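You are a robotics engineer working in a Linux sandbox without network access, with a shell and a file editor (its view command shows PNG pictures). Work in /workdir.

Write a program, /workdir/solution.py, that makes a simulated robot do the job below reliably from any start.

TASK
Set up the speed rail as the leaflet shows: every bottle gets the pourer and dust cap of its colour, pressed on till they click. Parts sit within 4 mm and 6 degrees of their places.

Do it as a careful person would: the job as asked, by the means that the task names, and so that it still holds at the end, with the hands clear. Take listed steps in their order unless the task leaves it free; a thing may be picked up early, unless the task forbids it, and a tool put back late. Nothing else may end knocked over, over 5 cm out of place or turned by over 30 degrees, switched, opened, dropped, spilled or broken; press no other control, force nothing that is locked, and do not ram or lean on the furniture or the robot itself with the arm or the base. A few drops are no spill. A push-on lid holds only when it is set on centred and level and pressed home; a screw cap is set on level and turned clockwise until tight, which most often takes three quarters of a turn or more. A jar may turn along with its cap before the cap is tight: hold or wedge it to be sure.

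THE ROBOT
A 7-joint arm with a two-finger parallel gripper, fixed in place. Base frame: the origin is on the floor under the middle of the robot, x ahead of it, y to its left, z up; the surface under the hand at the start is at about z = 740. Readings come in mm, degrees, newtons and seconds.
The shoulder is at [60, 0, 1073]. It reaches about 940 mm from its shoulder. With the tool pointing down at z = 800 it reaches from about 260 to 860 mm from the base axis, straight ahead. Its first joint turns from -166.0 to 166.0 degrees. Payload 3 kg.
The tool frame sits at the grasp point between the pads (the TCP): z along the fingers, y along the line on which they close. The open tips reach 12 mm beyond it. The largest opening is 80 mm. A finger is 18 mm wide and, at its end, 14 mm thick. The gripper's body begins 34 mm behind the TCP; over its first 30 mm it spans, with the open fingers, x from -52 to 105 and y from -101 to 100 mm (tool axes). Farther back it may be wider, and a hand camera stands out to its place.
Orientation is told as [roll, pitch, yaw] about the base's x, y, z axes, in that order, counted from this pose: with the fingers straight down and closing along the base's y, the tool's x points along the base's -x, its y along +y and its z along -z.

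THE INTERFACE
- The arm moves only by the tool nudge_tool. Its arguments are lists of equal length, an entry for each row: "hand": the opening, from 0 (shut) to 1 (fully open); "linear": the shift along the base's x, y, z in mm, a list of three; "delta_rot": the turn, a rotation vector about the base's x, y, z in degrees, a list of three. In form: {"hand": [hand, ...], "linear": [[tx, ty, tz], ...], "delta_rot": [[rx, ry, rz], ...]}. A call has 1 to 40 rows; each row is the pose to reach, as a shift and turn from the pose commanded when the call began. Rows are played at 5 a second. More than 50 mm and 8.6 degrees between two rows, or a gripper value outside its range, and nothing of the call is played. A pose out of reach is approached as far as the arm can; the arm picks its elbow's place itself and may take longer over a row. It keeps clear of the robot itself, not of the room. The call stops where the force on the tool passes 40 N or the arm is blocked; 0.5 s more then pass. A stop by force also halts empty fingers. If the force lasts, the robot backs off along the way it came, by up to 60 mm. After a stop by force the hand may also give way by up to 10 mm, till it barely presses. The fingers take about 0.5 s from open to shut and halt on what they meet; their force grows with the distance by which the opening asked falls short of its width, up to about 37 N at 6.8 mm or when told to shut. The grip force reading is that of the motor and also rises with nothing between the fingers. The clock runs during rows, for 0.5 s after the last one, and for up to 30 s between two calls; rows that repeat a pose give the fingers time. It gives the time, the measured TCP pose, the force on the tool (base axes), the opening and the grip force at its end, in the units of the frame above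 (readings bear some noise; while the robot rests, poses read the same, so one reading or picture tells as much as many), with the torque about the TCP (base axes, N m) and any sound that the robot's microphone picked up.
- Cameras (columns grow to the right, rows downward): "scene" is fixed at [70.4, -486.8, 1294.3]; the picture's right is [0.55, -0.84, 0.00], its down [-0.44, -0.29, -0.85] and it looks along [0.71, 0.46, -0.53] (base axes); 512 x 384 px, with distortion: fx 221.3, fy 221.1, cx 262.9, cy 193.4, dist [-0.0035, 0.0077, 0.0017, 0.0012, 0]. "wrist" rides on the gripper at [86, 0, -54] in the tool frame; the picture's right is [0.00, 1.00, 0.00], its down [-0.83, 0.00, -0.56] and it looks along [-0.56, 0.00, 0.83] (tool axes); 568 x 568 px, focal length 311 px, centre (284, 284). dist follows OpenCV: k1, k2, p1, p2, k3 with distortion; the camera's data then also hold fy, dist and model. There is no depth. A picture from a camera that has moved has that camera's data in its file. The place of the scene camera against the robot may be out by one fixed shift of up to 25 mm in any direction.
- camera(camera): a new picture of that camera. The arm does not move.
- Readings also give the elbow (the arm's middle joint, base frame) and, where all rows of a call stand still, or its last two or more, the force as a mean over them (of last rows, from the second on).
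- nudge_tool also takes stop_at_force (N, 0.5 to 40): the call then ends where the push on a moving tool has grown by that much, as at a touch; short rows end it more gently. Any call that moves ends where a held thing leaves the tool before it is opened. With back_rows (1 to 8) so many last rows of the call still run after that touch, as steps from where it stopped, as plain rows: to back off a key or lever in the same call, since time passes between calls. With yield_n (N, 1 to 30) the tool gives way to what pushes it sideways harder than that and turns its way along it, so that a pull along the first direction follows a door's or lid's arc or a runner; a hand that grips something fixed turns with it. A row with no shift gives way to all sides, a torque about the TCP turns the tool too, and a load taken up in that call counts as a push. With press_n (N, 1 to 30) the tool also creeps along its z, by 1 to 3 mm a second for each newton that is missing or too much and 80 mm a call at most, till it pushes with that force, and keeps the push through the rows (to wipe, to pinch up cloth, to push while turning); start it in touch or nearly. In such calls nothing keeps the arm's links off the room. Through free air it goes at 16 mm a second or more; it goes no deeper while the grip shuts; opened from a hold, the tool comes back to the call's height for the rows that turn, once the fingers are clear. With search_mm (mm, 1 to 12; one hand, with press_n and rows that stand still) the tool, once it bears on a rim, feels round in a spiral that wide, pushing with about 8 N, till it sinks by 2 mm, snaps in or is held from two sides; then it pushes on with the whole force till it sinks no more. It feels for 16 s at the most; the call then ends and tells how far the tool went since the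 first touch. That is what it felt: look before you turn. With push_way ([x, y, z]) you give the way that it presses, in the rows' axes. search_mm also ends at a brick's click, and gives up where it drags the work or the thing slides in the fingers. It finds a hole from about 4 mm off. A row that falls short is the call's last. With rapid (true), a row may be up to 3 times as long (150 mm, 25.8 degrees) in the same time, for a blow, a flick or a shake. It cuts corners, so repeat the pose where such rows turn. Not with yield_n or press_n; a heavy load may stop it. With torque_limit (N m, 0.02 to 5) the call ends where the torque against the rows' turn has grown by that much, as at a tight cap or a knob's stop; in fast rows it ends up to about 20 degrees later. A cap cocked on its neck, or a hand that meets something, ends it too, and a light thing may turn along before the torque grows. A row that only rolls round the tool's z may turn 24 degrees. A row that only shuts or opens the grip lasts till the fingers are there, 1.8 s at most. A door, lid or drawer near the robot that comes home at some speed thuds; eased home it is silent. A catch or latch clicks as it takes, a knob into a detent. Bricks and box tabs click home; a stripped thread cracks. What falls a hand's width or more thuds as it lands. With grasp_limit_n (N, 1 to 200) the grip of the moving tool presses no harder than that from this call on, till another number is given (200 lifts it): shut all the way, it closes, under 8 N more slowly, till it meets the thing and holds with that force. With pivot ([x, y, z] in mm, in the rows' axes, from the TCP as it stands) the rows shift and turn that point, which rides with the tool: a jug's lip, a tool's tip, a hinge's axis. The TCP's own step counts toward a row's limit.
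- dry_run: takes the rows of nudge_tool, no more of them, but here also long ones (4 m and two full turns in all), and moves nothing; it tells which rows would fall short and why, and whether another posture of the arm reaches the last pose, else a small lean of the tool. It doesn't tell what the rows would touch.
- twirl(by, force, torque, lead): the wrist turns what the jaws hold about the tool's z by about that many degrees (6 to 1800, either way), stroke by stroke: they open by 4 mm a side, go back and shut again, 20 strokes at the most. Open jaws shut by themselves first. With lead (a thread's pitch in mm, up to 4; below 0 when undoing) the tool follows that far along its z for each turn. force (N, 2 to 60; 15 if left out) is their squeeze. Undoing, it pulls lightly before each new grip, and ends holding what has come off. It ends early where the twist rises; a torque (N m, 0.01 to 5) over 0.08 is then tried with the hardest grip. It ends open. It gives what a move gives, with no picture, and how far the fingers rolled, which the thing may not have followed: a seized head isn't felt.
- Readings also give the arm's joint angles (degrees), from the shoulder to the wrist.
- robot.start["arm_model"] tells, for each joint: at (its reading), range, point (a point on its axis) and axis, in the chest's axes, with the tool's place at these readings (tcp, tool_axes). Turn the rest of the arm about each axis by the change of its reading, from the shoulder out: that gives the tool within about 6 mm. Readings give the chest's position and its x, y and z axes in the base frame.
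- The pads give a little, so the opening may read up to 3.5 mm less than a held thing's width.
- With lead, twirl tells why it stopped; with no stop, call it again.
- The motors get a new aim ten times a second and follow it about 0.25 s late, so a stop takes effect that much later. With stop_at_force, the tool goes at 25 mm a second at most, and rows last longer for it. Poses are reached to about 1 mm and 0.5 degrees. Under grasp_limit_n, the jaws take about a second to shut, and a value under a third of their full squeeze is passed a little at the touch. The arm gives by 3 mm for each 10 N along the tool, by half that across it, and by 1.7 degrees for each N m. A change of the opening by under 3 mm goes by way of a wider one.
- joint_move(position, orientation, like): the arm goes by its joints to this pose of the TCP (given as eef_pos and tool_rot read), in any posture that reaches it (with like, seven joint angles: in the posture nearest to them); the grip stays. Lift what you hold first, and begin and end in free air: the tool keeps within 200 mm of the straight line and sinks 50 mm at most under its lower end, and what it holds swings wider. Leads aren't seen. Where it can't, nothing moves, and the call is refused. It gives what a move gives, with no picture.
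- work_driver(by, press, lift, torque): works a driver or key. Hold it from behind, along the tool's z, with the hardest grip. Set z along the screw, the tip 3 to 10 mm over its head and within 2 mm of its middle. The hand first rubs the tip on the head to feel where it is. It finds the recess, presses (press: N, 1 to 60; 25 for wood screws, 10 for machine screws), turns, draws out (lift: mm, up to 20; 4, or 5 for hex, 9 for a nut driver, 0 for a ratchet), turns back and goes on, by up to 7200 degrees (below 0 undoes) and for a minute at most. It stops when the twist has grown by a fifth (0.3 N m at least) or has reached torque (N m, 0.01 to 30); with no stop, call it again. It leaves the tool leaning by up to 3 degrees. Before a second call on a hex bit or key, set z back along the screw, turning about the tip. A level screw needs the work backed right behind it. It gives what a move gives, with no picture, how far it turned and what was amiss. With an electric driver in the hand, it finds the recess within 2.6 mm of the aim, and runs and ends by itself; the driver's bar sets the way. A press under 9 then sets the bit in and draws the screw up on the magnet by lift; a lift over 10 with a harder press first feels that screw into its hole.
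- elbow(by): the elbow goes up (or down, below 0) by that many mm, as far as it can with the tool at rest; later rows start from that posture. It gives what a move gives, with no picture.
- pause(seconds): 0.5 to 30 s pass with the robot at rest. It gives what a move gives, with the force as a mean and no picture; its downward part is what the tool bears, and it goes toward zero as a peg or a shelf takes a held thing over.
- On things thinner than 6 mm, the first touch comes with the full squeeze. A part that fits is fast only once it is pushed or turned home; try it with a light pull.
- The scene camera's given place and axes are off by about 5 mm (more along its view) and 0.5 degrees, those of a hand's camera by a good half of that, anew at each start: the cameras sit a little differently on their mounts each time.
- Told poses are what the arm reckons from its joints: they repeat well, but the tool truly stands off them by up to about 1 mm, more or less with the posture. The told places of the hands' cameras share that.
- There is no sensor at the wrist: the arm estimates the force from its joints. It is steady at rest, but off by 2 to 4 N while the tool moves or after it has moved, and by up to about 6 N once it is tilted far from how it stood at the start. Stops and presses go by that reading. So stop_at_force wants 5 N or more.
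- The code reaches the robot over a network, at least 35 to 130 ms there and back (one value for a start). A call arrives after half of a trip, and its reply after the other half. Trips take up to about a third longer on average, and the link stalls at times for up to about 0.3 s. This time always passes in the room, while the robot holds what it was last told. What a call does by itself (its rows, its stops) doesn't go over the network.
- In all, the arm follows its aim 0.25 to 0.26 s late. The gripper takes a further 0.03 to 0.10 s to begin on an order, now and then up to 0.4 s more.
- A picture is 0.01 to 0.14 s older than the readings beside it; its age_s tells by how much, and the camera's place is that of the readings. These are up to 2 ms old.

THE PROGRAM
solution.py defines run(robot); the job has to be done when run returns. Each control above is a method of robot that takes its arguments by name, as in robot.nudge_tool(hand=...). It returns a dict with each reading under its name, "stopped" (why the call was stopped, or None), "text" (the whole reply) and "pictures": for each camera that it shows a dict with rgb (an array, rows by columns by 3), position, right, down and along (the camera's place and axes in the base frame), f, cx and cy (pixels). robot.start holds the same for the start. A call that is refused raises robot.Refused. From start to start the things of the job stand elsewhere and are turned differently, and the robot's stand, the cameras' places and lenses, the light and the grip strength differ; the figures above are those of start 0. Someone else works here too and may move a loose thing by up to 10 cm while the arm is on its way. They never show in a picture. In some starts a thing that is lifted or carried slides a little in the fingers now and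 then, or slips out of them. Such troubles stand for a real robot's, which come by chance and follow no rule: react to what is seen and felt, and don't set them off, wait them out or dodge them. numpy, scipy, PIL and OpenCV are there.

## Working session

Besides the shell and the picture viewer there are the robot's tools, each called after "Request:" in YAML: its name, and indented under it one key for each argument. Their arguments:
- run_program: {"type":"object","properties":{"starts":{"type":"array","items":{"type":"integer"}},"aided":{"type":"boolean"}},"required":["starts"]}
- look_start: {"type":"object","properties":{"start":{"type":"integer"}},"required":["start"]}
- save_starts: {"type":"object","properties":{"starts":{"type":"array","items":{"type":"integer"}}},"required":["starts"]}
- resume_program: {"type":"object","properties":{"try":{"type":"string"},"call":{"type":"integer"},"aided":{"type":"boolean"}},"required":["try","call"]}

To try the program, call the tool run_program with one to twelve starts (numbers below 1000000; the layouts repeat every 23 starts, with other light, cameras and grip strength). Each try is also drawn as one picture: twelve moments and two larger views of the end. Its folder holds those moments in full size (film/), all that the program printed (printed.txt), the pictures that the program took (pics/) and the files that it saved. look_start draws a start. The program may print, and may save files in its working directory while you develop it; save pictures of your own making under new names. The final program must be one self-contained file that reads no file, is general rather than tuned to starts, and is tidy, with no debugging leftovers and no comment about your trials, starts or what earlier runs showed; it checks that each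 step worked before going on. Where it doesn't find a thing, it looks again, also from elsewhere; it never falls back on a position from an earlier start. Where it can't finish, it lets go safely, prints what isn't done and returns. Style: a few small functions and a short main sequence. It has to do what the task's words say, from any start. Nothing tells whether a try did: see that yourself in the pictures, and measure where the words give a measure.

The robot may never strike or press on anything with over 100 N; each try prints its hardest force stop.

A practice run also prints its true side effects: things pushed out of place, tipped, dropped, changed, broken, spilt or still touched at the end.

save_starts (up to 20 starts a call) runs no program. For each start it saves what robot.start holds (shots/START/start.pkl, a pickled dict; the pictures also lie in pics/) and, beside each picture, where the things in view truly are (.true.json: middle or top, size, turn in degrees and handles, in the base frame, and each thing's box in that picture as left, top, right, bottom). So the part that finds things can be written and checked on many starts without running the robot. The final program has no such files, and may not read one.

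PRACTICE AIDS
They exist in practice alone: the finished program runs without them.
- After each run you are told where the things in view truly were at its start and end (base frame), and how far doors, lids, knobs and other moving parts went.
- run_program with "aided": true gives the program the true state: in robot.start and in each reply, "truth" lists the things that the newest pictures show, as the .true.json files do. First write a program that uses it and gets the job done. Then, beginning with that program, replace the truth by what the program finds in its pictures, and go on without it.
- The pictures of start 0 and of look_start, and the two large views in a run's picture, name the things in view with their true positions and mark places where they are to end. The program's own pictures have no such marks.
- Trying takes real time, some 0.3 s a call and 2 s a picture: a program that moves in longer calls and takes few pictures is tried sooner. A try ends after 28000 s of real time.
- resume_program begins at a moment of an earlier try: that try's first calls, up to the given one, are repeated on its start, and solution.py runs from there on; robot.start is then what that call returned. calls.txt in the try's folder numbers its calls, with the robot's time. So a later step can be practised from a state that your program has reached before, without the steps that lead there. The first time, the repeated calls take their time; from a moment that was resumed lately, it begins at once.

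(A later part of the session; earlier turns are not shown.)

Request:
run_program:
  starts: [920003,920001,920002,920005,920013,920019]
  aided: false

```text
start 920003: the program ran to its end; ended at 1631 s after 1039 calls; force stops 0; side effects: none; picture: runs/033_start920003/film.png
truly, at the start (base frame, mm): small rum bottle middle [878.0, -322.0, 765.0], turned -83.0 degrees; small pineapple bottle middle [451.0, 57.0, 812.0], turned -155.0 degrees; small syrup bottle middle [731.0, -432.0, 812.0], turned -39.0 degrees; small bitter bottle middle [668.0, 271.0, 822.0], turned -171.0 degrees; small lime bottle middle [459.0, 186.0, 812.0], turned -92.0 degrees; short jigger middle [602.0, -442.0, 760.0], turned -1.0 degrees; black pourer middle [567.0, 92.0, 780.0], turned 77.0 degrees; black dust cap middle [506.0, -36.0, 768.0], turned 97.0 degrees; yellow pourer middle [573.0, 175.0, 780.0], turned -4.0 degrees; yellow dust cap middle [780.0, -119.0, 768.0], turned 142.0 degrees; white pourer middle [463.0, -131.0, 757.0], turned -68.0 degrees; white dust cap middle [768.0, -197.0, 768.0], turned 173.0 degrees; red pourer middle [708.0, 405.0, 770.0], turned 44.0 degrees; red dust cap middle [474.0, -107.0, 749.0], turned -96.0 degrees; green pourer middle [483.0, 259.0, 770.0], turned -154.0 degrees; green dust cap middle [471.0, -284.0, 749.0], turned -86.0 degrees
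truly, at the end (base frame, mm): small rum bottle middle [664.0, 154.0, 830.0], turned -91.0 degrees; small pineapple bottle middle [664.0, 83.0, 830.0], turned -89.0 degrees; small syrup bottle middle [663.0, 11.0, 830.0], turned -90.0 degrees; small bitter bottle middle [663.0, -61.0, 830.0], turned -90.0 degrees; small lime bottle middle [664.0, -133.0, 830.0], turned -89.0 degrees; short jigger middle [663.0, -200.0, 799.0], turned 112.0 degrees; black pourer middle [664.0, 154.0, 912.0], turned 86.0 degrees; black dust cap middle [664.0, 154.0, 932.0], turned 126.0 degrees; yellow pourer middle [664.0, 83.0, 912.0], turned 21.0 degrees; yellow dust cap middle [664.0, 83.0, 932.0], turned 155.0 degrees; white pourer middle [663.0, 11.0, 912.0], turned 10.0 degrees; white dust cap middle [663.0, 11.0, 932.0], turned -137.0 degrees; red pourer middle [663.0, -61.0, 912.0], turned -33.0 degrees; red dust cap middle [663.0, -61.0, 932.0], turned -104.0 degrees; green pourer middle [664.0, -133.0, 912.0], turned 146.0 degrees; green dust cap middle [664.0, -133.0, 932.0], turned 158.0 degrees
Trying again: the red dust cap slipped from the fingers.
The speed rail is set up.

start 920001: the program ran to its end; ended at 1383 s after 917 calls; force stops 0; side effects: none; picture: runs/033_start920001/film.png
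truly, at the start (base frame, mm): small rum bottle middle [669.0, -492.0, 765.0], turned 0.0 degrees; small pineapple bottle middle [637.0, 248.0, 822.0], turned -66.0 degrees; small syrup bottle middle [381.0, -257.0, 765.0], turned -85.0 degrees; small bitter bottle middle [758.0, 279.0, 822.0], turned -40.0 degrees; small lime bottle middle [508.0, 349.0, 822.0], turned 160.0 degrees; short jigger middle [763.0, -13.0, 791.0], turned 25.0 degrees; black pourer middle [441.0, 137.0, 770.0], turned 109.0 degrees; black dust cap middle [469.0, -30.0, 749.0], turned 87.0 degrees; yellow pourer middle [735.0, 377.0, 770.0], turned 118.0 degrees; yellow dust cap middle [504.0, -359.0, 768.0], turned 76.0 degrees; white pourer middle [443.0, 56.0, 757.0], turned 81.0 degrees; white dust cap middle [773.0, -179.0, 768.0], turned 116.0 degrees; red pourer middle [734.0, 124.0, 780.0], turned 24.0 degrees; red dust cap middle [728.0, -238.0, 768.0], turned 56.0 degrees; green pourer middle [750.0, -94.0, 780.0], turned 66.0 degrees; green dust cap middle [481.0, -92.0, 758.0], turned 127.0 degrees
truly, at the end (base frame, mm): small rum bottle middle [664.0, 154.0, 830.0], turned -91.0 degrees; small pineapple bottle middle [663.0, 82.0, 830.0], turned -90.0 degrees; small syrup bottle middle [664.0, 11.0, 830.0], turned -90.0 degrees; small bitter bottle middle [664.0, -61.0, 830.0], turned -89.0 degrees; small lime bottle middle [664.0, -133.0, 830.0], turned -91.0 degrees; short jigger middle [664.0, -200.0, 799.0], turned 20.0 degrees; black pourer middle [664.0, 154.0, 912.0], turned 106.0 degrees; black dust cap middle [664.0, 154.0, 932.0], turned -105.0 degrees; yellow pourer middle [663.0, 82.0, 912.0], turned 135.0 degrees; yellow dust cap middle [663.0, 82.0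, 932.0], turned 120.0 degrees; white pourer middle [664.0, 11.0, 912.0], turned -30.0 degrees; white dust cap middle [664.0, 11.0, 932.0], turned 112.0 degrees; red pourer middle [664.0, -61.0, 912.0], turned -10.0 degrees; red dust cap middle [664.0, -61.0, 932.0], turned 62.0 degrees; green pourer middle [664.0, -133.0, 912.0], turned -20.0 degrees; green dust cap middle [664.0, -133.0, 932.0], turned 89.0 degrees
The speed rail is set up.

start 920002: the program ran to its end; ended at 1518 s after 1007 calls; force stops 0; side effects: none; picture: runs/033_start920002/film.png
truly, at the start (base frame, mm): small rum bottle middle [780.0, -384.0, 766.0], turned 3.0 degrees; small pineapple bottle middle [597.0, 411.0, 822.0], turned -48.0 degrees; small syrup bottle middle [885.0, -197.0, 765.0], turned -88.0 degrees; small bitter bottle middle [451.0, 304.0, 812.0], turned -33.0 degrees; small lime bottle middle [639.0, 505.0, 812.0], turned 177.0 degrees; short jigger middle [762.0, -43.0, 791.0], turned -135.0 degrees; black pourer middle [766.0, 65.0, 780.0], turned -44.0 degrees; black dust cap middle [578.0, 106.0, 768.0], turned 56.0 degrees; yellow pourer middle [704.0, 441.0, 780.0], turned -109.0 degrees; yellow dust cap middle [688.0, -314.0, 758.0], turned 156.0 degrees; white pourer middle [461.0, 232.0, 770.0], turned 176.0 degrees; white dust cap middle [471.0, 93.0, 758.0], turned 60.0 degrees; red pourer middle [805.0, 357.0, 770.0], turned 140.0 degrees; red dust cap middle [474.0, -177.0, 749.0], turned 89.0 degrees; green pourer middle [683.0, 336.0, 780.0], turned -94.0 degrees; green dust cap middle [632.0, -219.0, 768.0], turned -43.0 degrees
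truly, at the end (base frame, mm): small rum bottle middle [663.0, 255.0, 830.0], turned -90.0 degrees; small pineapple bottle middle [664.0, 183.0, 830.0], turned -90.0 degrees; small syrup bottle middle [664.0, 111.0, 830.0], turned -91.0 degrees; small bitter bottle middle [663.0, 38.0, 830.0], turned -90.0 degrees; small lime bottle middle [663.0, -33.0, 830.0], turned -91.0 degrees; short jigger middle [664.0, -99.0, 799.0], turned 153.0 degrees; black pourer middle [663.0, 255.0, 912.0], turned -62.0 degrees; black dust cap middle [663.0, 255.0, 932.0], turned 96.0 degrees; yellow pourer middle [664.0, 183.0, 912.0], turned -99.0 degrees; yellow dust cap middle [664.0, 183.0, 932.0], turned -83.0 degrees; white pourer middle [664.0, 111.0, 912.0], turned -161.0 degrees; white dust cap middle [664.0, 111.0, 932.0], turned 107.0 degrees; red pourer middle [663.0, 38.0, 912.0], turned 24.0 degrees; red dust cap middle [663.0, 38.0, 932.0], turned -52.0 degrees; green pourer middle [663.0, -33.0, 912.0], turned 99.0 degrees; green dust cap middle [663.0, -33.0, 932.0], turned -23.0 degrees
The speed rail is set up.

start 920005: the program ran to its end; ended at 1527 s after 1015 calls; force stops 0; side effects: none; picture: runs/033_start920005/film.png
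truly, at the start (base frame, mm): small rum bottle middle [700.0, -391.0, 766.0], turned -176.0 degrees; small pineapple bottle middle [751.0, 244.0, 822.0], turned 83.0 degrees; small syrup bottle middle [496.0, -253.0, 822.0], turned 104.0 degrees; small bitter bottle middle [568.0, 438.0, 822.0], turned -155.0 degrees; small lime bottle middle [736.0, 547.0, 766.0], turned -180.0 degrees; short jigger middle [648.0, -181.0, 791.0], turned 38.0 degrees; black pourer middle [480.0, 304.0, 770.0], turned -75.0 degrees; black dust cap middle [476.0, -77.0, 758.0], turned -109.0 degrees; yellow pourer middle [831.0, 339.0, 770.0], turned 102.0 degrees; yellow dust cap middle [555.0, -16.0, 768.0], turned 93.0 degrees; white pourer middle [579.0, 48.0, 780.0], turned 92.0 degrees; white dust cap middle [586.0, 223.0, 768.0], turned -55.0 degrees; red pourer middle [804.0, 399.0, 770.0], turned -168.0 degrees; red dust cap middle [798.0, -59.0, 759.0], turned -88.0 degrees; green pourer middle [457.0, 155.0, 770.0], turned 177.0 degrees; green dust cap middle [740.0, 98.0, 768.0], turned -19.0 degrees
truly, at the end (base frame, mm): small rum bottle middle [664.0, 254.0, 830.0], turned -88.0 degrees; small pineapple bottle middle [664.0, 183.0, 830.0], turned -91.0 degrees; small syrup bottle middle [664.0, 111.0, 830.0], turned -89.0 degrees; small bitter bottle middle [663.0, 38.0, 830.0], turned -88.0 degrees; small lime bottle middle [664.0, -33.0, 830.0], turned -90.0 degrees; short jigger middle [664.0, -99.0, 799.0], turned 21.0 degrees; black pourer middle [664.0, 254.0, 912.0], turned -49.0 degrees; black dust cap middle [664.0, 254.0, 932.0], turned -89.0 degrees; yellow pourer middle [664.0, 183.0, 912.0], turned -39.0 degrees; yellow dust cap middle [664.0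, 183.0, 932.0], turned 101.0 degrees; white pourer middle [664.0, 111.0, 912.0], turned 143.0 degrees; white dust cap middle [664.0, 111.0, 932.0], turned -27.0 degrees; red pourer middle [663.0, 38.0, 912.0], turned -109.0 degrees; red dust cap middle [663.0, 38.0, 932.0], turned -52.0 degrees; green pourer middle [664.0, -33.0, 912.0], turned 111.0 degrees; green dust cap middle [664.0, -33.0, 932.0], turned -21.0 degrees
Trying again: the red pourer slipped from the fingers.
The speed rail is set up.

start 920013: the program ran to its end; ended at 1738 s after 1163 calls; force stops 0; side effects: none; picture: runs/033_start920013/film.png
truly, at the start (base frame, mm): small rum bottle middle [874.0, -391.0, 765.0], turned -85.0 degrees; small pineapple bottle middle [397.0, 267.0, 765.0], turned 90.0 degrees; small syrup bottle middle [660.0, -300.0, 822.0], turned -69.0 degrees; small bitter bottle middle [765.0, 464.0, 765.0], turned 176.0 degrees; small lime bottle middle [738.0, 288.0, 822.0], turned -99.0 degrees; short jigger middle [732.0, -323.0, 791.0], turned -94.0 degrees; black pourer middle [558.0, 322.0, 780.0], turned -171.0 degrees; black dust cap middle [505.0, -328.0, 768.0], turned 83.0 degrees; yellow pourer middle [740.0, 10.0, 780.0], turned 10.0 degrees; yellow dust cap middle [686.0, -429.0, 758.0], turned -22.0 degrees; white pourer middle [773.0, -186.0, 780.0], turned 86.0 degrees; white dust cap middle [459.0, -347.0, 758.0], turned -89.0 degrees; red pourer middle [579.0, 113.0, 780.0], turned 111.0 degrees; red dust cap middle [825.0, -331.0, 749.0], turned -81.0 degrees; green pourer middle [674.0, 408.0, 770.0], turned 74.0 degrees; green dust cap middle [729.0, -96.0, 768.0], turned 137.0 degrees
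truly, at the end (base frame, mm): small rum bottle middle [664.0, 155.0, 830.0], turned -91.0 degrees; small pineapple bottle middle [664.0, 85.0, 830.0], turned -90.0 degrees; small syrup bottle middle [664.0, 12.0, 830.0], turned -90.0 degrees; small bitter bottle middle [664.0, -61.0, 830.0], turned -88.0 degrees; small lime bottle middle [664.0, -132.0, 830.0], turned -88.0 degrees; short jigger middle [665.0, -199.0, 799.0], turned -122.0 degrees; black pourer middle [664.0, 155.0, 912.0], turned 175.0 degrees; black dust cap middle [664.0, 155.0, 932.0], turned 94.0 degrees; yellow pourer middle [664.0, 85.0, 912.0], turned 46.0 degrees; yellow dust cap middle [664.0, 85.0, 932.0], turned 56.0 degrees; white pourer middle [664.0, 12.0, 912.0], turned 31.0 degrees; white dust cap middle [664.0, 12.0, 932.0], turned -61.0 degrees; red pourer middle [664.0, -61.0, 912.0], turned 55.0 degrees; red dust cap middle [664.0, -61.0, 932.0], turned -59.0 degrees; green pourer middle [664.0, -132.0, 912.0], turned -8.0 degrees; green dust cap middle [664.0, -132.0, 932.0], turned 115.0 degrees
Trying again: the fingers missed the red dust cap.
The speed rail is set up.

start 920019: the program ran to its end; ended at 3313 s after 2416 calls; force stops 0; side effects: none; picture: runs/033_start920019/film.png
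truly, at the start (base frame, mm): small rum bottle middle [841.0, 123.0, 766.0], turned -136.0 degrees; small pineapple bottle middle [267.0, 450.0, 812.0], turned -64.0 degrees; small syrup bottle middle [570.0, 286.0, 822.0], turned 78.0 degrees; small bitter bottle middle [173.0, 548.0, 812.0], turned -159.0 degrees; small lime bottle middle [265.0, 688.0, 822.0], turned 120.0 degrees; short jigger middle [837.0, 423.0, 760.0], turned -45.0 degrees; black pourer middle [352.0, 379.0, 755.0], turned -40.0 degrees; black dust cap middle [703.0, 253.0, 768.0], turned 7.0 degrees; yellow pourer middle [199.0, 648.0, 780.0], turned 148.0 degrees; yellow dust cap middle [733.0, 217.0, 768.0], turned 50.0 degrees; white pourer middle [540.0, 571.0, 780.0], turned -111.0 degrees; white dust cap middle [406.0, 308.0, 758.0], turned -9.0 degrees; red pourer middle [450.0, 693.0, 780.0], turned 51.0 degrees; red dust cap middle [477.0, 245.0, 758.0], turned 149.0 degrees; green pourer middle [448.0, 428.0, 780.0], turned -121.0 degrees; green dust cap middle [651.0, 470.0, 768.0], turned -114.0 degrees
truly, at the end (base frame, mm): small rum bottle middle [396.0, 616.0, 830.0], turned -41.0 degrees; small pineapple bottle middle [446.0, 564.0, 830.0], turned -46.0 degrees; small syrup bottle middle [497.0, 513.0, 830.0], turned -44.0 degrees; small bitter bottle middle [548.0, 462.0, 830.0], turned -45.0 degrees; small lime bottle middle [598.0, 411.0, 830.0], turned -45.0 degrees; short jigger middle [646.0, 363.0, 799.0], turned 52.0 degrees; black pourer middle [396.0, 616.0, 912.0], turned 106.0 degrees; black dust cap middle [396.0, 616.0, 932.0], turned 74.0 degrees; yellow pourer middle [446.0, 564.0, 912.0], turned 149.0 degrees; yellow dust cap middle [446.0,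 564.0, 932.0], turned 80.0 degrees; white pourer middle [497.0, 513.0, 912.0], turned -158.0 degrees; white dust cap middle [497.0, 513.0, 932.0], turned 8.0 degrees; red pourer middle [548.0, 462.0, 912.0], turned -26.0 degrees; red dust cap middle [548.0, 462.0, 932.0], turned 157.0 degrees; green pourer middle [598.0, 411.0, 912.0], turned -149.0 degrees; green dust cap middle [598.0, 411.0, 932.0], turned -129.0 degrees
Trying again: the black pourer does not go on.
The speed rail is set up.
```

```bash
cd /workdir && cmp solution.py dev/final_v4.py && echo same && wc -l solution.py && ls runs 2>/dev/null | tail -5; ls
```

```text
same
1592 solution.py
033_start920002
033_start920003
033_start920005
033_start920013
033_start920019
dev
mk.sh
pics
runs
shots
solution.py
src
start0
t.py
```

Request:
run_program:
  starts: [920000,920004,920006,920007,920008,920011]

```text
start 920000: the program ran to its end; ended at 1333 s after 897 calls; force stops 0; side effects: none; picture: runs/034_start920000/film.png
truly, at the start (base frame, mm): small rum bottle middle [775.0, -396.0, 822.0], turned 46.0 degrees; small pineapple bottle middle [452.0, 13.0, 812.0], turned -6.0 degrees; small syrup bottle middle [753.0, -101.0, 822.0], turned -154.0 degrees; small bitter bottle middle [740.0, 390.0, 812.0], turned 64.0 degrees; small lime bottle middle [824.0, 278.0, 812.0], turned -7.0 degrees; short jigger middle [434.0, -337.0, 760.0], turned -94.0 degrees; black pourer middle [480.0, -66.0, 770.0], turned 171.0 degrees; black dust cap middle [588.0, 146.0, 768.0], turned 148.0 degrees; yellow pourer middle [447.0, 110.0, 770.0], turned 102.0 degrees; yellow dust cap middle [453.0, -182.0, 758.0], turned 101.0 degrees; white pourer middle [454.0, 286.0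, 770.0], turned 166.0 degrees; white dust cap middle [534.0, -370.0, 768.0], turned 23.0 degrees; red pourer middle [625.0, 346.0, 780.0], turned -81.0 degrees; red dust cap middle [752.0, -233.0, 768.0], turned -75.0 degrees; green pourer middle [714.0, 247.0, 780.0], turned 115.0 degrees; green dust cap middle [673.0, -277.0, 768.0], turned 26.0 degrees
truly, at the end (base frame, mm): small rum bottle middle [664.0, 156.0, 830.0], turned -91.0 degrees; small pineapple bottle middle [663.0, 83.0, 830.0], turned -89.0 degrees; small syrup bottle middle [665.0, 12.0, 830.0], turned -90.0 degrees; small bitter bottle middle [665.0, -61.0, 830.0], turned -89.0 degrees; small lime bottle middle [665.0, -133.0, 830.0], turned -90.0 degrees; short jigger middle [665.0, -200.0, 799.0], turned -111.0 degrees; black pourer middle [664.0, 156.0, 912.0], turned -175.0 degrees; black dust cap middle [664.0, 156.0, 932.0], turned -175.0 degrees; yellow pourer middle [663.0, 83.0, 912.0], turned 133.0 degrees; yellow dust cap middle [663.0, 83.0, 932.0], turned 110.0 degrees; white pourer middle [665.0, 12.0, 912.0], turned 88.0 degrees; white dust cap middle [665.0, 12.0, 932.0], turned 81.0 degrees; red pourer middle [665.0, -61.0, 912.0], turned -150.0 degrees; red dust cap middle [665.0, -61.0, 932.0], turned -82.0 degrees; green pourer middle [665.0, -133.0, 912.0], turned -40.0 degrees; green dust cap middle [665.0, -133.0, 932.0], turned 39.0 degrees
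Trying again: out of reach.
The speed rail is set up.

start 920004: the program ran to its end; ended at 1322 s after 896 calls; force stops 0; side effects: none; picture: runs/034_start920004/film.png
truly, at the start (base frame, mm): small rum bottle middle [660.0, -629.0, 812.0], turned 2.0 degrees; small pineapple bottle middle [749.0, -183.0, 822.0], turned -107.0 degrees; small syrup bottle middle [549.0, -565.0, 822.0], turned -99.0 degrees; small bitter bottle middle [688.0, 136.0, 822.0], turned 19.0 degrees; small lime bottle middle [814.0, 78.0, 812.0], turned 136.0 degrees; short jigger middle [458.0, -412.0, 781.0], turned -119.0 degrees; black pourer middle [735.0, 35.0, 780.0], turned -33.0 degrees; black dust cap middle [471.0, -222.0, 758.0], turned -103.0 degrees; yellow pourer middle [566.0, 58.0, 780.0], turned -18.0 degrees; yellow dust cap middle [796.0, -464.0, 758.0], turned 21.0 degrees; white pourer middle [483.0, 89.0, 770.0], turned 42.0 degrees; white dust cap middle [680.0, -491.0, 768.0], turned 24.0 degrees; red pourer middle [458.0, -311.0, 770.0], turned -155.0 degrees; red dust cap middle [515.0, -263.0, 768.0], turned -133.0 degrees; green pourer middle [438.0, -46.0, 770.0], turned -57.0 degrees; green dust cap middle [570.0, -117.0, 768.0], turned -53.0 degrees
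truly, at the end (base frame, mm): small rum bottle middle [664.0, -45.0, 830.0], turned -89.0 degrees; small pineapple bottle middle [663.0, -117.0, 830.0], turned -90.0 degrees; small syrup bottle middle [664.0, -189.0, 830.0], turned -89.0 degrees; small bitter bottle middle [664.0, -262.0, 830.0], turned -91.0 degrees; small lime bottle middle [664.0, -333.0, 830.0], turned -88.0 degrees; short jigger middle [664.0, -400.0, 799.0], turned -130.0 degrees; black pourer middle [664.0, -45.0, 912.0], turned -40.0 degrees; black dust cap middle [664.0, -45.0, 932.0], turned -105.0 degrees; yellow pourer middle [663.0, -117.0, 912.0], turned -75.0 degrees; yellow dust cap middle [663.0, -117.0, 932.0], turned 83.0 degrees; white pourer middle [664.0, -189.0, 912.0], turned -13.0 degrees; white dust cap middle [664.0, -189.0, 932.0], turned -47.0 degrees; red pourer middle [664.0, -262.0, 912.0], turned -169.0 degrees; red dust cap middle [664.0, -262.0, 932.0], turned -143.0 degrees; green pourer middle [664.0, -333.0, 912.0], turned -97.0 degrees; green dust cap middle [664.0, -333.0, 932.0], turned -60.0 degrees
The speed rail is set up.

start 920006: the program ran to its end; ended at 1487 s after 991 calls; force stops 0; side effects: none; picture: runs/034_start920006/film.png
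truly, at the start (base frame, mm): small rum bottle middle [602.0, 44.0, 766.0], turned -45.0 degrees; small pineapple bottle middle [351.0, 648.0, 822.0], turned 167.0 degrees; small syrup bottle middle [742.0, 219.0, 822.0], turned 174.0 degrees; small bitter bottle middle [214.0, 474.0, 812.0], turned -33.0 degrees; small lime bottle middle [477.0, 752.0, 812.0], turned -165.0 degrees; short jigger middle [856.0, 179.0, 781.0], turned 155.0 degrees; black pourer middle [222.0, 648.0, 780.0], turned 142.0 degrees; black dust cap middle [459.0, 234.0, 758.0], turned 70.0 degrees; yellow pourer middle [206.0, 588.0, 780.0], turned -40.0 degrees; yellow dust cap middle [864.0, 337.0, 758.0], turned 46.0 degrees; white pourer middle [503.0, 179.0, 770.0], turned 110.0 degrees; white dust cap middle [426.0, 463.0, 768.0], turned -159.0 degrees; red pourer middle [327.0, 415.0, 770.0], turned -130.0 degrees; red dust cap middle [794.0, 317.0, 768.0], turned -25.0 degrees; green pourer middle [411.0, 312.0, 770.0], turned 71.0 degrees; green dust cap middle [530.0, 587.0, 768.0], turned -159.0 degrees
truly, at the end (base frame, mm): small rum bottle middle [430.0, 579.0, 830.0], turned -45.0 degrees; small pineapple bottle middle [482.0, 529.0, 830.0], turned -44.0 degrees; small syrup bottle middle [532.0, 479.0, 830.0], turned -46.0 degrees; small bitter bottle middle [582.0, 427.0, 830.0], turned -45.0 degrees; small lime bottle middle [634.0, 376.0, 830.0], turned -45.0 degrees; short jigger middle [682.0, 329.0, 799.0], turned -130.0 degrees; black pourer middle [430.0, 579.0, 912.0], turned 153.0 degrees; black dust cap middle [430.0, 579.0, 932.0], turned 97.0 degrees; yellow pourer middle [482.0, 529.0, 912.0], turned -45.0 degrees; yellow dust cap middle [482.0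, 529.0, 932.0], turned -146.0 degrees; white pourer middle [532.0, 479.0, 912.0], turned 92.0 degrees; white dust cap middle [532.0, 479.0, 932.0], turned -156.0 degrees; red pourer middle [582.0, 427.0, 912.0], turned -178.0 degrees; red dust cap middle [582.0, 427.0, 932.0], turned -30.0 degrees; green pourer middle [634.0, 376.0, 912.0], turned 36.0 degrees; green dust cap middle [634.0, 376.0, 932.0], turned 155.0 degrees
The speed rail is set up.

start 920007: the program ran to its end; ended at 1514 s after 996 calls; force stops 0; side effects: none; picture: runs/034_start920007/film.png
truly, at the start (base frame, mm): small rum bottle middle [440.0, -450.0, 812.0], turned -122.0 degrees; small pineapple bottle middle [513.0, 191.0, 822.0], turned -76.0 degrees; small syrup bottle middle [523.0, -186.0, 822.0], turned -100.0 degrees; small bitter bottle middle [809.0, 91.0, 812.0], turned -150.0 degrees; small lime bottle middle [649.0, 254.0, 812.0], turned -69.0 degrees; short jigger middle [675.0, -597.0, 760.0], turned 1.0 degrees; black pourer middle [549.0, -355.0, 780.0], turned -24.0 degrees; black dust cap middle [614.0, -443.0, 768.0], turned 174.0 degrees; yellow pourer middle [581.0, 39.0, 780.0], turned 45.0 degrees; yellow dust cap middle [605.0, -531.0, 768.0], turned -52.0 degrees; white pourer middle [686.0, 81.0, 780.0], turned -161.0 degrees; white dust cap middle [744.0, -23.0, 768.0], turned -123.0 degrees; red pourer middle [773.0, 22.0, 780.0], turned 95.0 degrees; red dust cap middle [449.0, -226.0, 758.0], turned -79.0 degrees; green pourer middle [451.0, -85.0, 770.0], turned 21.0 degrees; green dust cap middle [730.0, -197.0, 768.0], turned -56.0 degrees
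truly, at the end (base frame, mm): small rum bottle middle [663.0, 5.0, 830.0], turned -90.0 degrees; small pineapple bottle middle [664.0, -66.0, 830.0], turned -90.0 degrees; small syrup bottle middle [663.0, -138.0, 830.0], turned -88.0 degrees; small bitter bottle middle [664.0, -212.0, 830.0], turned -89.0 degrees; small lime bottle middle [664.0, -282.0, 830.0], turned -89.0 degrees; short jigger middle [665.0, -349.0, 799.0], turned 75.0 degrees; black pourer middle [663.0, 5.0, 912.0], turned -23.0 degrees; black dust cap middle [663.0, 5.0, 932.0], turned -152.0 degrees; yellow pourer middle [664.0, -66.0, 912.0], turned -25.0 degrees; yellow dust cap middle [664.0, -66.0, 932.0], turned -27.0 degrees; white pourer middle [663.0, -138.0, 912.0], turned -143.0 degrees; white dust cap middle [663.0, -138.0, 932.0], turned 173.0 degrees; red pourer middle [664.0, -212.0, 912.0], turned 102.0 degrees; red dust cap middle [664.0, -212.0, 932.0], turned -97.0 degrees; green pourer middle [664.0, -282.0, 912.0], turned -3.0 degrees; green dust cap middle [664.0, -282.0, 932.0], turned -95.0 degrees
Trying again: the green dust cap slipped from the fingers.
Trying again: the steel jigger slipped from the fingers.
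The speed rail is set up.

start 920008: the program ran to its end; ended at 1544 s after 1021 calls; force stops 0; side effects: none; picture: runs/034_start920008/film.png
truly, at the start (base frame, mm): small rum bottle middle [660.0, -256.0, 822.0], turned 41.0 degrees; small pineapple bottle middle [692.0, 569.0, 766.0], turned -2.0 degrees; small syrup bottle middle [535.0, -255.0, 822.0], turned 74.0 degrees; small bitter bottle middle [781.0, 434.0, 822.0], turned -119.0 degrees; small lime bottle middle [697.0, 355.0, 822.0], turned -54.0 degrees; short jigger middle [743.0, 15.0, 791.0], turned -162.0 degrees; black pourer middle [629.0, 387.0, 780.0], turned 16.0 degrees; black dust cap middle [579.0, -163.0, 768.0], turned 111.0 degrees; yellow pourer middle [480.0, 373.0, 770.0], turned 50.0 degrees; yellow dust cap middle [746.0, -341.0, 758.0], turned 46.0 degrees; white pourer middle [478.0, 293.0, 770.0], turned -110.0 degrees; white dust cap middle [777.0, 173.0, 768.0], turned 142.0 degrees; red pourer middle [587.0, 117.0, 767.0], turned 74.0 degrees; green pourer middle [616.0, 490.0, 770.0], turned -126.0 degrees; green dust cap middle [448.0, 4.0, 758.0], turned -55.0 degrees; bottle board middle [638.0, 80.0, 757.0], turned -90.0 degrees
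truly, at the end (base frame, mm): small rum bottle middle [664.0, 255.0, 830.0], turned -89.0 degrees; small pineapple bottle middle [664.0, 183.0, 830.0], turned -90.0 degrees; small syrup bottle middle [664.0, 111.0, 830.0], turned -89.0 degrees; small bitter bottle middle [663.0, 39.0, 830.0], turned -89.0 degrees; small lime bottle middle [665.0, -32.0, 830.0], turned -89.0 degrees; short jigger middle [664.0, -99.0, 799.0], turned 93.0 degrees; black pourer middle [664.0, 255.0, 912.0], turned -22.0 degrees; black dust cap middle [664.0, 255.0, 932.0], turned 134.0 degrees; yellow pourer middle [664.0, 183.0, 912.0], turned -42.0 degrees; yellow dust cap middle [664.0, 183.0, 932.0], turned -82.0 degrees; white pourer middle [664.0, 111.0, 912.0], turned -67.0 degrees; white dust cap middle [664.0, 111.0, 932.0], turned 125.0 degrees; red pourer middle [663.0, 39.0, 912.0], turned 119.0 degrees; red dust cap middle [663.0, 39.0, 932.0], turned 128.0 degrees; green pourer middle [665.0, -32.0, 912.0], turned 154.0 degrees; green dust cap middle [665.0, -32.0, 932.0], turned -58.0 degrees
Trying again: the black pourer was about to slip from the fingers.
Trying again: the yellow dust cap slipped from the fingers.
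Trying again: the red dust cap slipped from the fingers.
The speed rail is set up.

start 920011: the program ran to its end; ended at 2039 s after 1369 calls; force stops 0; side effects: none; picture: runs/034_start920011/film.png
truly, at the start (base frame, mm): small rum bottle middle [643.0, -399.0, 822.0], turned 140.0 degrees; small pineapple bottle middle [723.0, 137.0, 822.0], turned 82.0 degrees; small syrup bottle middle [459.0, -413.0, 812.0], turned 110.0 degrees; small bitter bottle middle [571.0, 238.0, 822.0], turned 129.0 degrees; small lime bottle middle [747.0, 219.0, 822.0], turned 154.0 degrees; short jigger middle [733.0, -544.0, 781.0], turned -73.0 degrees; black pourer middle [751.0, -209.0, 780.0], turned -73.0 degrees; black dust cap middle [442.0, -66.0, 758.0], turned -132.0 degrees; yellow pourer middle [739.0, -9.0, 780.0], turned 49.0 degrees; yellow dust cap middle [828.0, -428.0, 758.0], turned -88.0 degrees; white pourer middle [585.0, 12.0, 767.0], turned -121.0 degrees; white dust cap middle [733.0, -144.0, 768.0], turned -23.0 degrees; red pourer middle [546.0, -250.0, 780.0], turned 4.0 degrees; red dust cap middle [796.0, -423.0, 758.0], turned -174.0 degrees; green pourer middle [434.0, -273.0, 757.0], turned -84.0 degrees; green dust cap middle [651.0, -469.0, 768.0], turned -161.0 degrees
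truly, at the end (base frame, mm): small rum bottle middle [665.0, 55.0, 830.0], turned -88.0 degrees; small pineapple bottle middle [664.0, -17.0, 830.0], turned -89.0 degrees; small syrup bottle middle [663.0, -90.0, 830.0], turned -91.0 degrees; small bitter bottle middle [664.0, -162.0, 830.0], turned -89.0 degrees; small lime bottle middle [664.0, -233.0, 830.0], turned -90.0 degrees; short jigger middle [664.0, -301.0, 799.0], turned 19.0 degrees; black pourer middle [665.0, 55.0, 912.0], turned -52.0 degrees; black dust cap middle [665.0, 55.0, 932.0], turned -90.0 degrees; yellow pourer middle [664.0, -17.0, 912.0], turned 115.0 degrees; yellow dust cap middle [664.0, -17.0, 932.0], turned 22.0 degrees; white pourer middle [663.0, -90.0, 912.0], turned -113.0 degrees; red pourer middle [664.0, -162.0, 912.0], turned -41.0 degrees; red dust cap middle [664.0, -162.0, 932.0], turned -174.0 degrees; green pourer middle [664.0, -233.0, 912.0], turned 172.0 degrees; green dust cap middle [664.0, -233.0, 932.0], turned -156.0 degrees; speed rail middle [660.0, -120.0, 766.0], turned -90.0 degrees
Trying again: the yellow bottle slipped from the fingers.
Not done: white dust cap.
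```

View /workdir/runs/034_start920011/film.png

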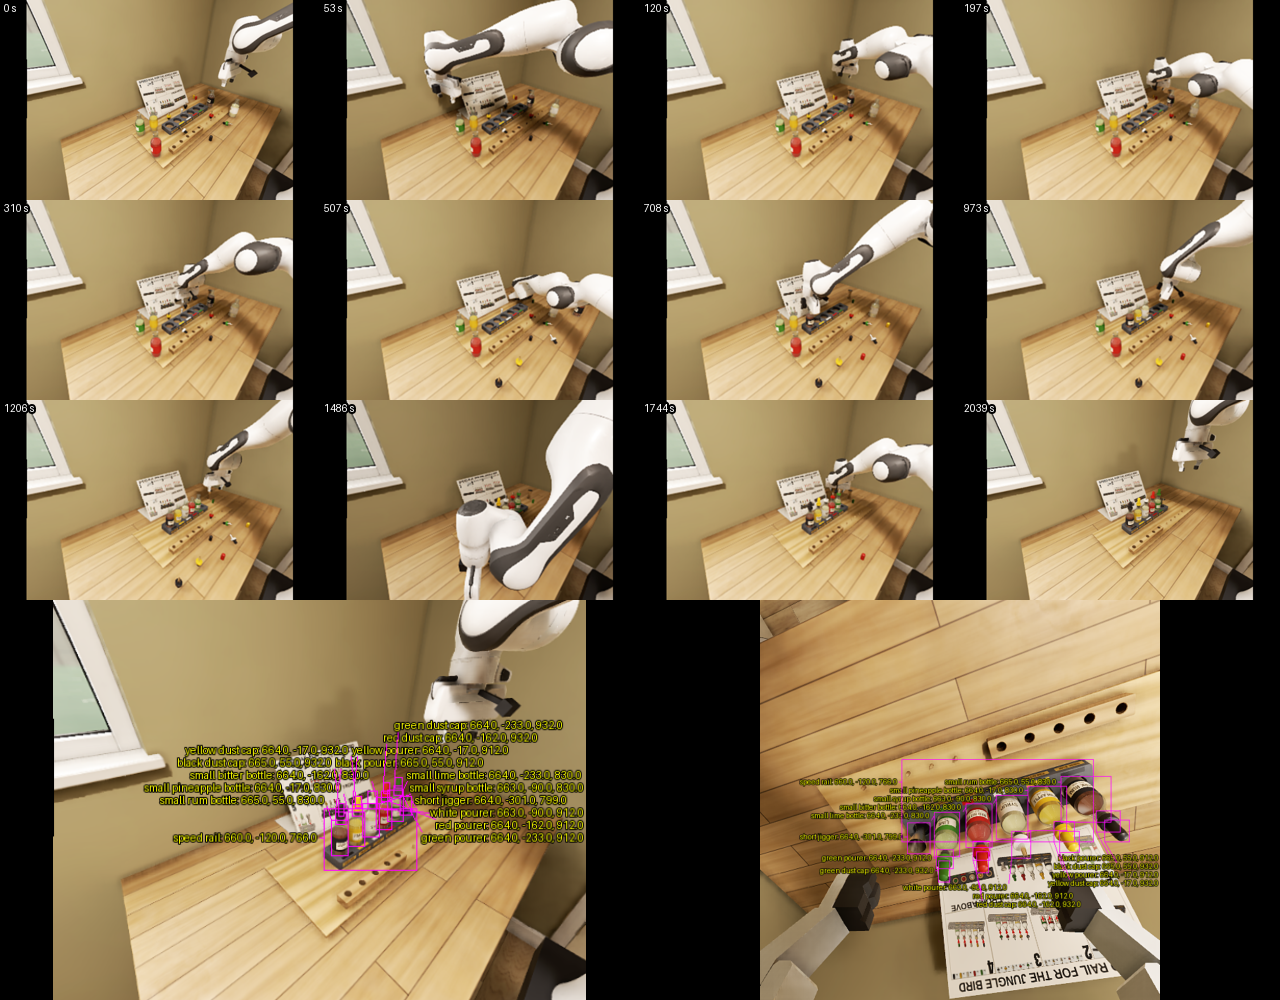

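```bash
cd /workdir && ls runs/034_start920011 && ls runs/034_start920011/film && cat runs/034_start920011/printed.txt && ls runs/034_start920011/pics | wc -l && tail -5 runs/034_start920011/calls.txt | cut -c1-300; cat src/g_job.py
```

```text
calls.txt
film
film.png
pics
printed.txt
solution.py
00_0s.png
01_53s.png
02_120s.png
03_197s.png
04_310s.png
05_507s.png
06_708s.png
07_973s.png
08_1206s.png
09_1486s.png
10_1744s.png
11_2039s.png
Trying again: the yellow bottle slipped from the fingers.
Not done: white dust cap.
642
1365 2033.5 s nudge_tool
1366 2033.6 s dry_run
1367 2036.2 s nudge_tool
1368 2037.1 s elbow
1369 2038.7 s joint_move


# ---------------------------------------------------------------- handling the parts

HOVER = 45.0  # how far over a grasp or a goal the last straight stretch begins


def hover_over(pose):
    """The pose from which the fingers come down on either side of a part."""
    return shifted(pose, HOVER * unit(UP - pose[2, 1] * pose[:3, 1]))


def take(arm, part, hold, stance):
    """From the hover pose, grips the part."""
    stop = arm.play(line(arm.pose, stance.pose, 5), settle=1, stop_at_force=10)
    if stop and norm((arm.pose - stance.pose)[:3, 3]) > 3:
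        arm.failed.append(stance.pose)
        raise Trouble(f"the way down to the {part} is blocked")
    arm.grip(0, grasp_limit_n=7)  # a soft touch first, then the full squeeze
    if not max(hold.width - 5, 3) < arm.grip(0, grasp_limit_n=200) < hold.widest + 4 or arm.reply["stopped"]:
        arm.failed.append(stance.pose)
        arm.grip(stance.opening)
        raise Trouble(f"the fingers missed the {part}")
    arm.held, part.foot, part.done = part.moved(inv(arm.pose)), None, False


def rise(arm, by=HOVER):
    if stop := arm.play(line(arm.pose, shifted(arm.pose, by * UP), 8)):
        raise Trouble(stop)


def pose_for(arm, goal, about):
    """The tool's pose, turned about like this one, at which the held part is at the goal."""
    rotation = turn(swing(about[:3, :3] @ arm.held.axis, goal.axis)) @ about[:3, :3]
    return frame(rotation, goal.foot - rotation @ arm.held.foot)


def stance_for(arm, goal):
    """The easiest stance in which the held part is at the goal, for the hold as it now is."""
    width = arm.reply["grip_width"]
    return best_stance(arm, Hold(inv(arm.held.pose), width, width, 0), goal, arm.world.placed())


def carry(arm, eyes, move):
    """Brings the held part over its goal, and anew if it slides on the way; gives the pose at which it will be there."""
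    gripped, may_swing = arm.held, lever(arm.pose, arm.held.moved(arm.pose)) > SWING_LEVER
    rise(arm, HOVER + 110 * may_swing)
    slid = eyes.follow_hold(may_swing)
    if gripped.moved(arm.pose).upright and norm(arm.held.middle - gripped.middle) > 8:
        put_down(arm, move.part)
        raise Trouble(f"the {move.part} was about to slip from the fingers")
    for _ in range(3):
        stance = stance_for(arm, move.goal) if slid else move.drop
        if stance.cost == np.inf:
            break
        pose = pose_for(arm, move.goal, stance.pose)
        arm.travel(shifted(pose, HOVER * UP), onward=[pose])
        if not (slid := eyes.follow_hold(may_swing)):
            return pose
    raise Trouble(f"the {move.part} has slid too far in the fingers")


def lower(arm, pose, beyond, force):
    """Goes down to the pose, and a little beyond, until it meets this force; gives the height left."""
    arm.play(line(arm.pose, shifted(pose, -beyond * UP), 3.5), settle=1, stop_at_force=force)
    return (arm.pose - pose)[2, 3]


def feel_in(arm, force):
    """Feels round for the hole on whose rim the held part has landed."""
    arm.play([arm.pose], settle=5, press_n=force, search_mm=5, push_way=[0, 0, -1])
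    arm.pose = read_pose(arm.reply)


def set_down(arm, pose, into_pocket):
    if lower(arm, pose, 1, 7) > 12 and into_pocket:
        feel_in(arm, 9)
        if lower(arm, frame(arm.pose[:3, :3], (*arm.pose[:2, 3], pose[2, 3])), 1, 7) > 12:
            raise Trouble(f"the {arm.held} does not go into its pocket")


def press_on(arm, pose):
    """Presses the held part home; tells whether it clicked."""
    arm.heard = ""
    if lower(arm, pose, 8, 14) > 8 and "snap" not in arm.heard:
        feel_in(arm, 16)
    if "snap" not in arm.heard:
        if (arm.pose - pose)[2, 3] > 8:
            raise Trouble(f"the {arm.held} does not go on")
        lower(arm, arm.pose, 12, 22)
    return "snap" in arm.heard


def let_go(arm, part, opening):
    left = arm.held.moved(arm.pose)
    arm.held, part.foot, part.axis = None, left.foot, left.axis
    arm.grip(opening)
    rise(arm, max(HOVER, left.skin[:, 2].max() + 28 - arm.pose[2, 3]))


def turn_bottle(arm, bottle, by):
    hold, start, end = plan_turn(arm, bottle, by)
    arm.travel(hover_over(start.pose), start.opening)
    take(arm, bottle, hold, start)
    rise(arm, 4)
    arm.play(next(arm.routes(shifted(end, 4 * UP), 40)), settle=1)
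    lower(arm, end, 2, 7)
    let_go(arm, bottle, start.opening)


def face_label(arm, eyes, bottle):
    """Turns a bottle in its pocket until its label faces the front; only then is it done."""
    for allowed in (2.4, 2.4, 2.4, 3, 4, 5, 5):
        off = wrap(bearing(-arm.world.bench[:3, 0]) - label_bearing(eyes.check_seat(bottle), bottle))
        if not bottle.done or abs(off) < allowed:
            return
        bottle.done = False
        turn_bottle(arm, bottle, off)


def approach(arm, eyes, move):
    """Goes over the part; tells whether it is still where the move expects it."""
    part, expected = move.part, move.part.foot
    for looked_again in (False, True):
        arm.travel(hover_over(move.pick.pose), move.pick.opening, [move.pick.pose])
        if arm.world.loosely_on(part) or eyes.confirm(part, 12 if looked_again else 4):
            return True
        eyes.locate(part)
        if part.foot is None or norm(part.foot - expected) > 3:
            return False
    arm.failed.append(move.pick.pose)
    return False


def carry_out(arm, eyes, move):
    """Makes one move and looks how it ended."""
    part, goal = move.part, move.goal
    if approach(arm, eyes, move):
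        push_on = goal.done and arm.world.host(part)
        loosely_on = push_on and arm.world.loosely_on(part)
        take(arm, part, move.hold, move.pick)
        pose = pose_for(arm, goal, arm.pose) if loosely_on else carry(arm, eyes, move)
        clicked = press_on(arm, pose) if push_on else set_down(arm, pose, goal.done)
        let_go(arm, part, move.drop.opening)
        part.moves += 1
        if goal.done and part.shape is BOTTLE:
            face_label(arm, eyes, part)
        elif goal.done:
            eyes.check_seat(part, clicked)
        if not part.done:
            eyes.locate(part)
        elif push_on and not clicked:  # it is pressed again; if it stays silent each time, it was home already
            part.silent_presses += 1
            part.done = part.silent_presses > 2


def put_down(arm, part):
    """Sets the held part down on whatever is under it."""
    lower(arm, arm.pose, arm.held.moved(arm.pose).skin[:, 2].min() - TABLE, 7)
    let_go(arm, part, min(arm.reply["grip_width"] + 14, 80))


def put_away(arm, part):
    """Sets the held part down, on a spare spot if there is a way to one."""
    world, now = arm.world, arm.held.moved(arm.pose)
    for goal in (goal for spot in spare_spots(world, now) for goal in poses_on(world, now, spot)):
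        stance = stance_for(arm, goal)
        if stance.cost < np.inf and arm.try_travel(shifted(stance.pose, HOVER * UP), onward=[stance.pose]):
            break
    put_down(arm, part)


def free_hand(arm, part):
    """After a mishap, backs off upward and empties the hand."""
    with suppress(Trouble):
        if arm.pose[2, 3] < 1020:
            rise(arm)
    with suppress(Trouble):
        if arm.held:
            put_away(arm, part)


def attempt(arm, eyes, move):
    """Makes a move; if it goes wrong, frees the hand and finds the part and its neighbours again."""
    try:
        carry_out(arm, eyes, move)
    except Trouble as trouble:
        print(f"Trying again: {trouble}.")
        where = arm.pose[:3, 3]
        free_hand(arm, move.part)
        eyes.look_after_mishap(move.part, where)


# ---------------------------------------------------------------- the job

def set_free(arm, eyes, part):
    """Sets a small part aside if the bottles in the rail will be in its way; where they already are, they come out meanwhile."""
    world, moves, taken_out = arm.world, part.moves, []
    for _ in range(8):
        if part.foot is None or part.moves > moves or not will_be_hemmed_in(arm, part):
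            break
        if not (move := plan_clearing(arm, part, [other for other in world.placed() if not (other.done and world.host(other))])):
            break
        if move.part.done:
            taken_out.append(move)
        attempt(arm, eyes, move)
    for out in reversed(taken_out):
        if out.part.foot is not None and norm(out.part.middle - out.goal.middle) < 5:
            attempt(arm, eyes, Move(0, out.part, world.seated(out.part), out.hold, out.drop, out.pick))


def seat(arm, eyes, part):
    """Brings a part to its place, in as many moves as that takes; tells whether it is there."""
    host = arm.world.host(part)
    for _ in range(10):
        if part.done or (host and not (host.done and arm.world.named(BOTTLE, part.colour).done)):
            break
        if part.foot is None:
            eyes.search([part])
        if part.foot is None or not (move := plan_seating(arm, part)):
            break
        attempt(arm, eyes, move)
    return part.done


def set_up_rail(arm, eyes):
    """Goes through the leaflet's steps in order. A step that is stuck starts a new round; only the last round passes over it."""
    parts = arm.world.parts
    eyes.survey()
    for rounds_left in (3, 2, 1, 0):
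        eyes.locate_all([part for part in parts if not part.done])
        for part in parts:
            if not part.done and part.shape is not BOTTLE:
                set_free(arm, eyes, part)
        for shape in STEPS:
            in_turn = sorted((part for part in parts if part.shape is shape), key=lambda part: part.foot is None or part.upright)
            if not all([seat(arm, eyes, part) for part in in_turn]) and rounds_left:
                break


def run(robot):
    world = World([Part(shape, colour) for shape in STEPS for colour in (["steel"] if shape is JIGGER else COLOURS)])
    arm = Arm(robot, world)
    try:
        set_up_rail(arm, Eyes(arm))
    except (Trouble, robot.Refused) as trouble:
        print(f"Stopped: {trouble}.")
    with suppress(Trouble, robot.Refused):
        free_hand(arm, arm.held)
        arm.unwind()
    left = [str(part) for part in world.parts if not part.done]
    print(f"Not done: {', '.join(left)}." if left else "The speed rail is set up.")
```

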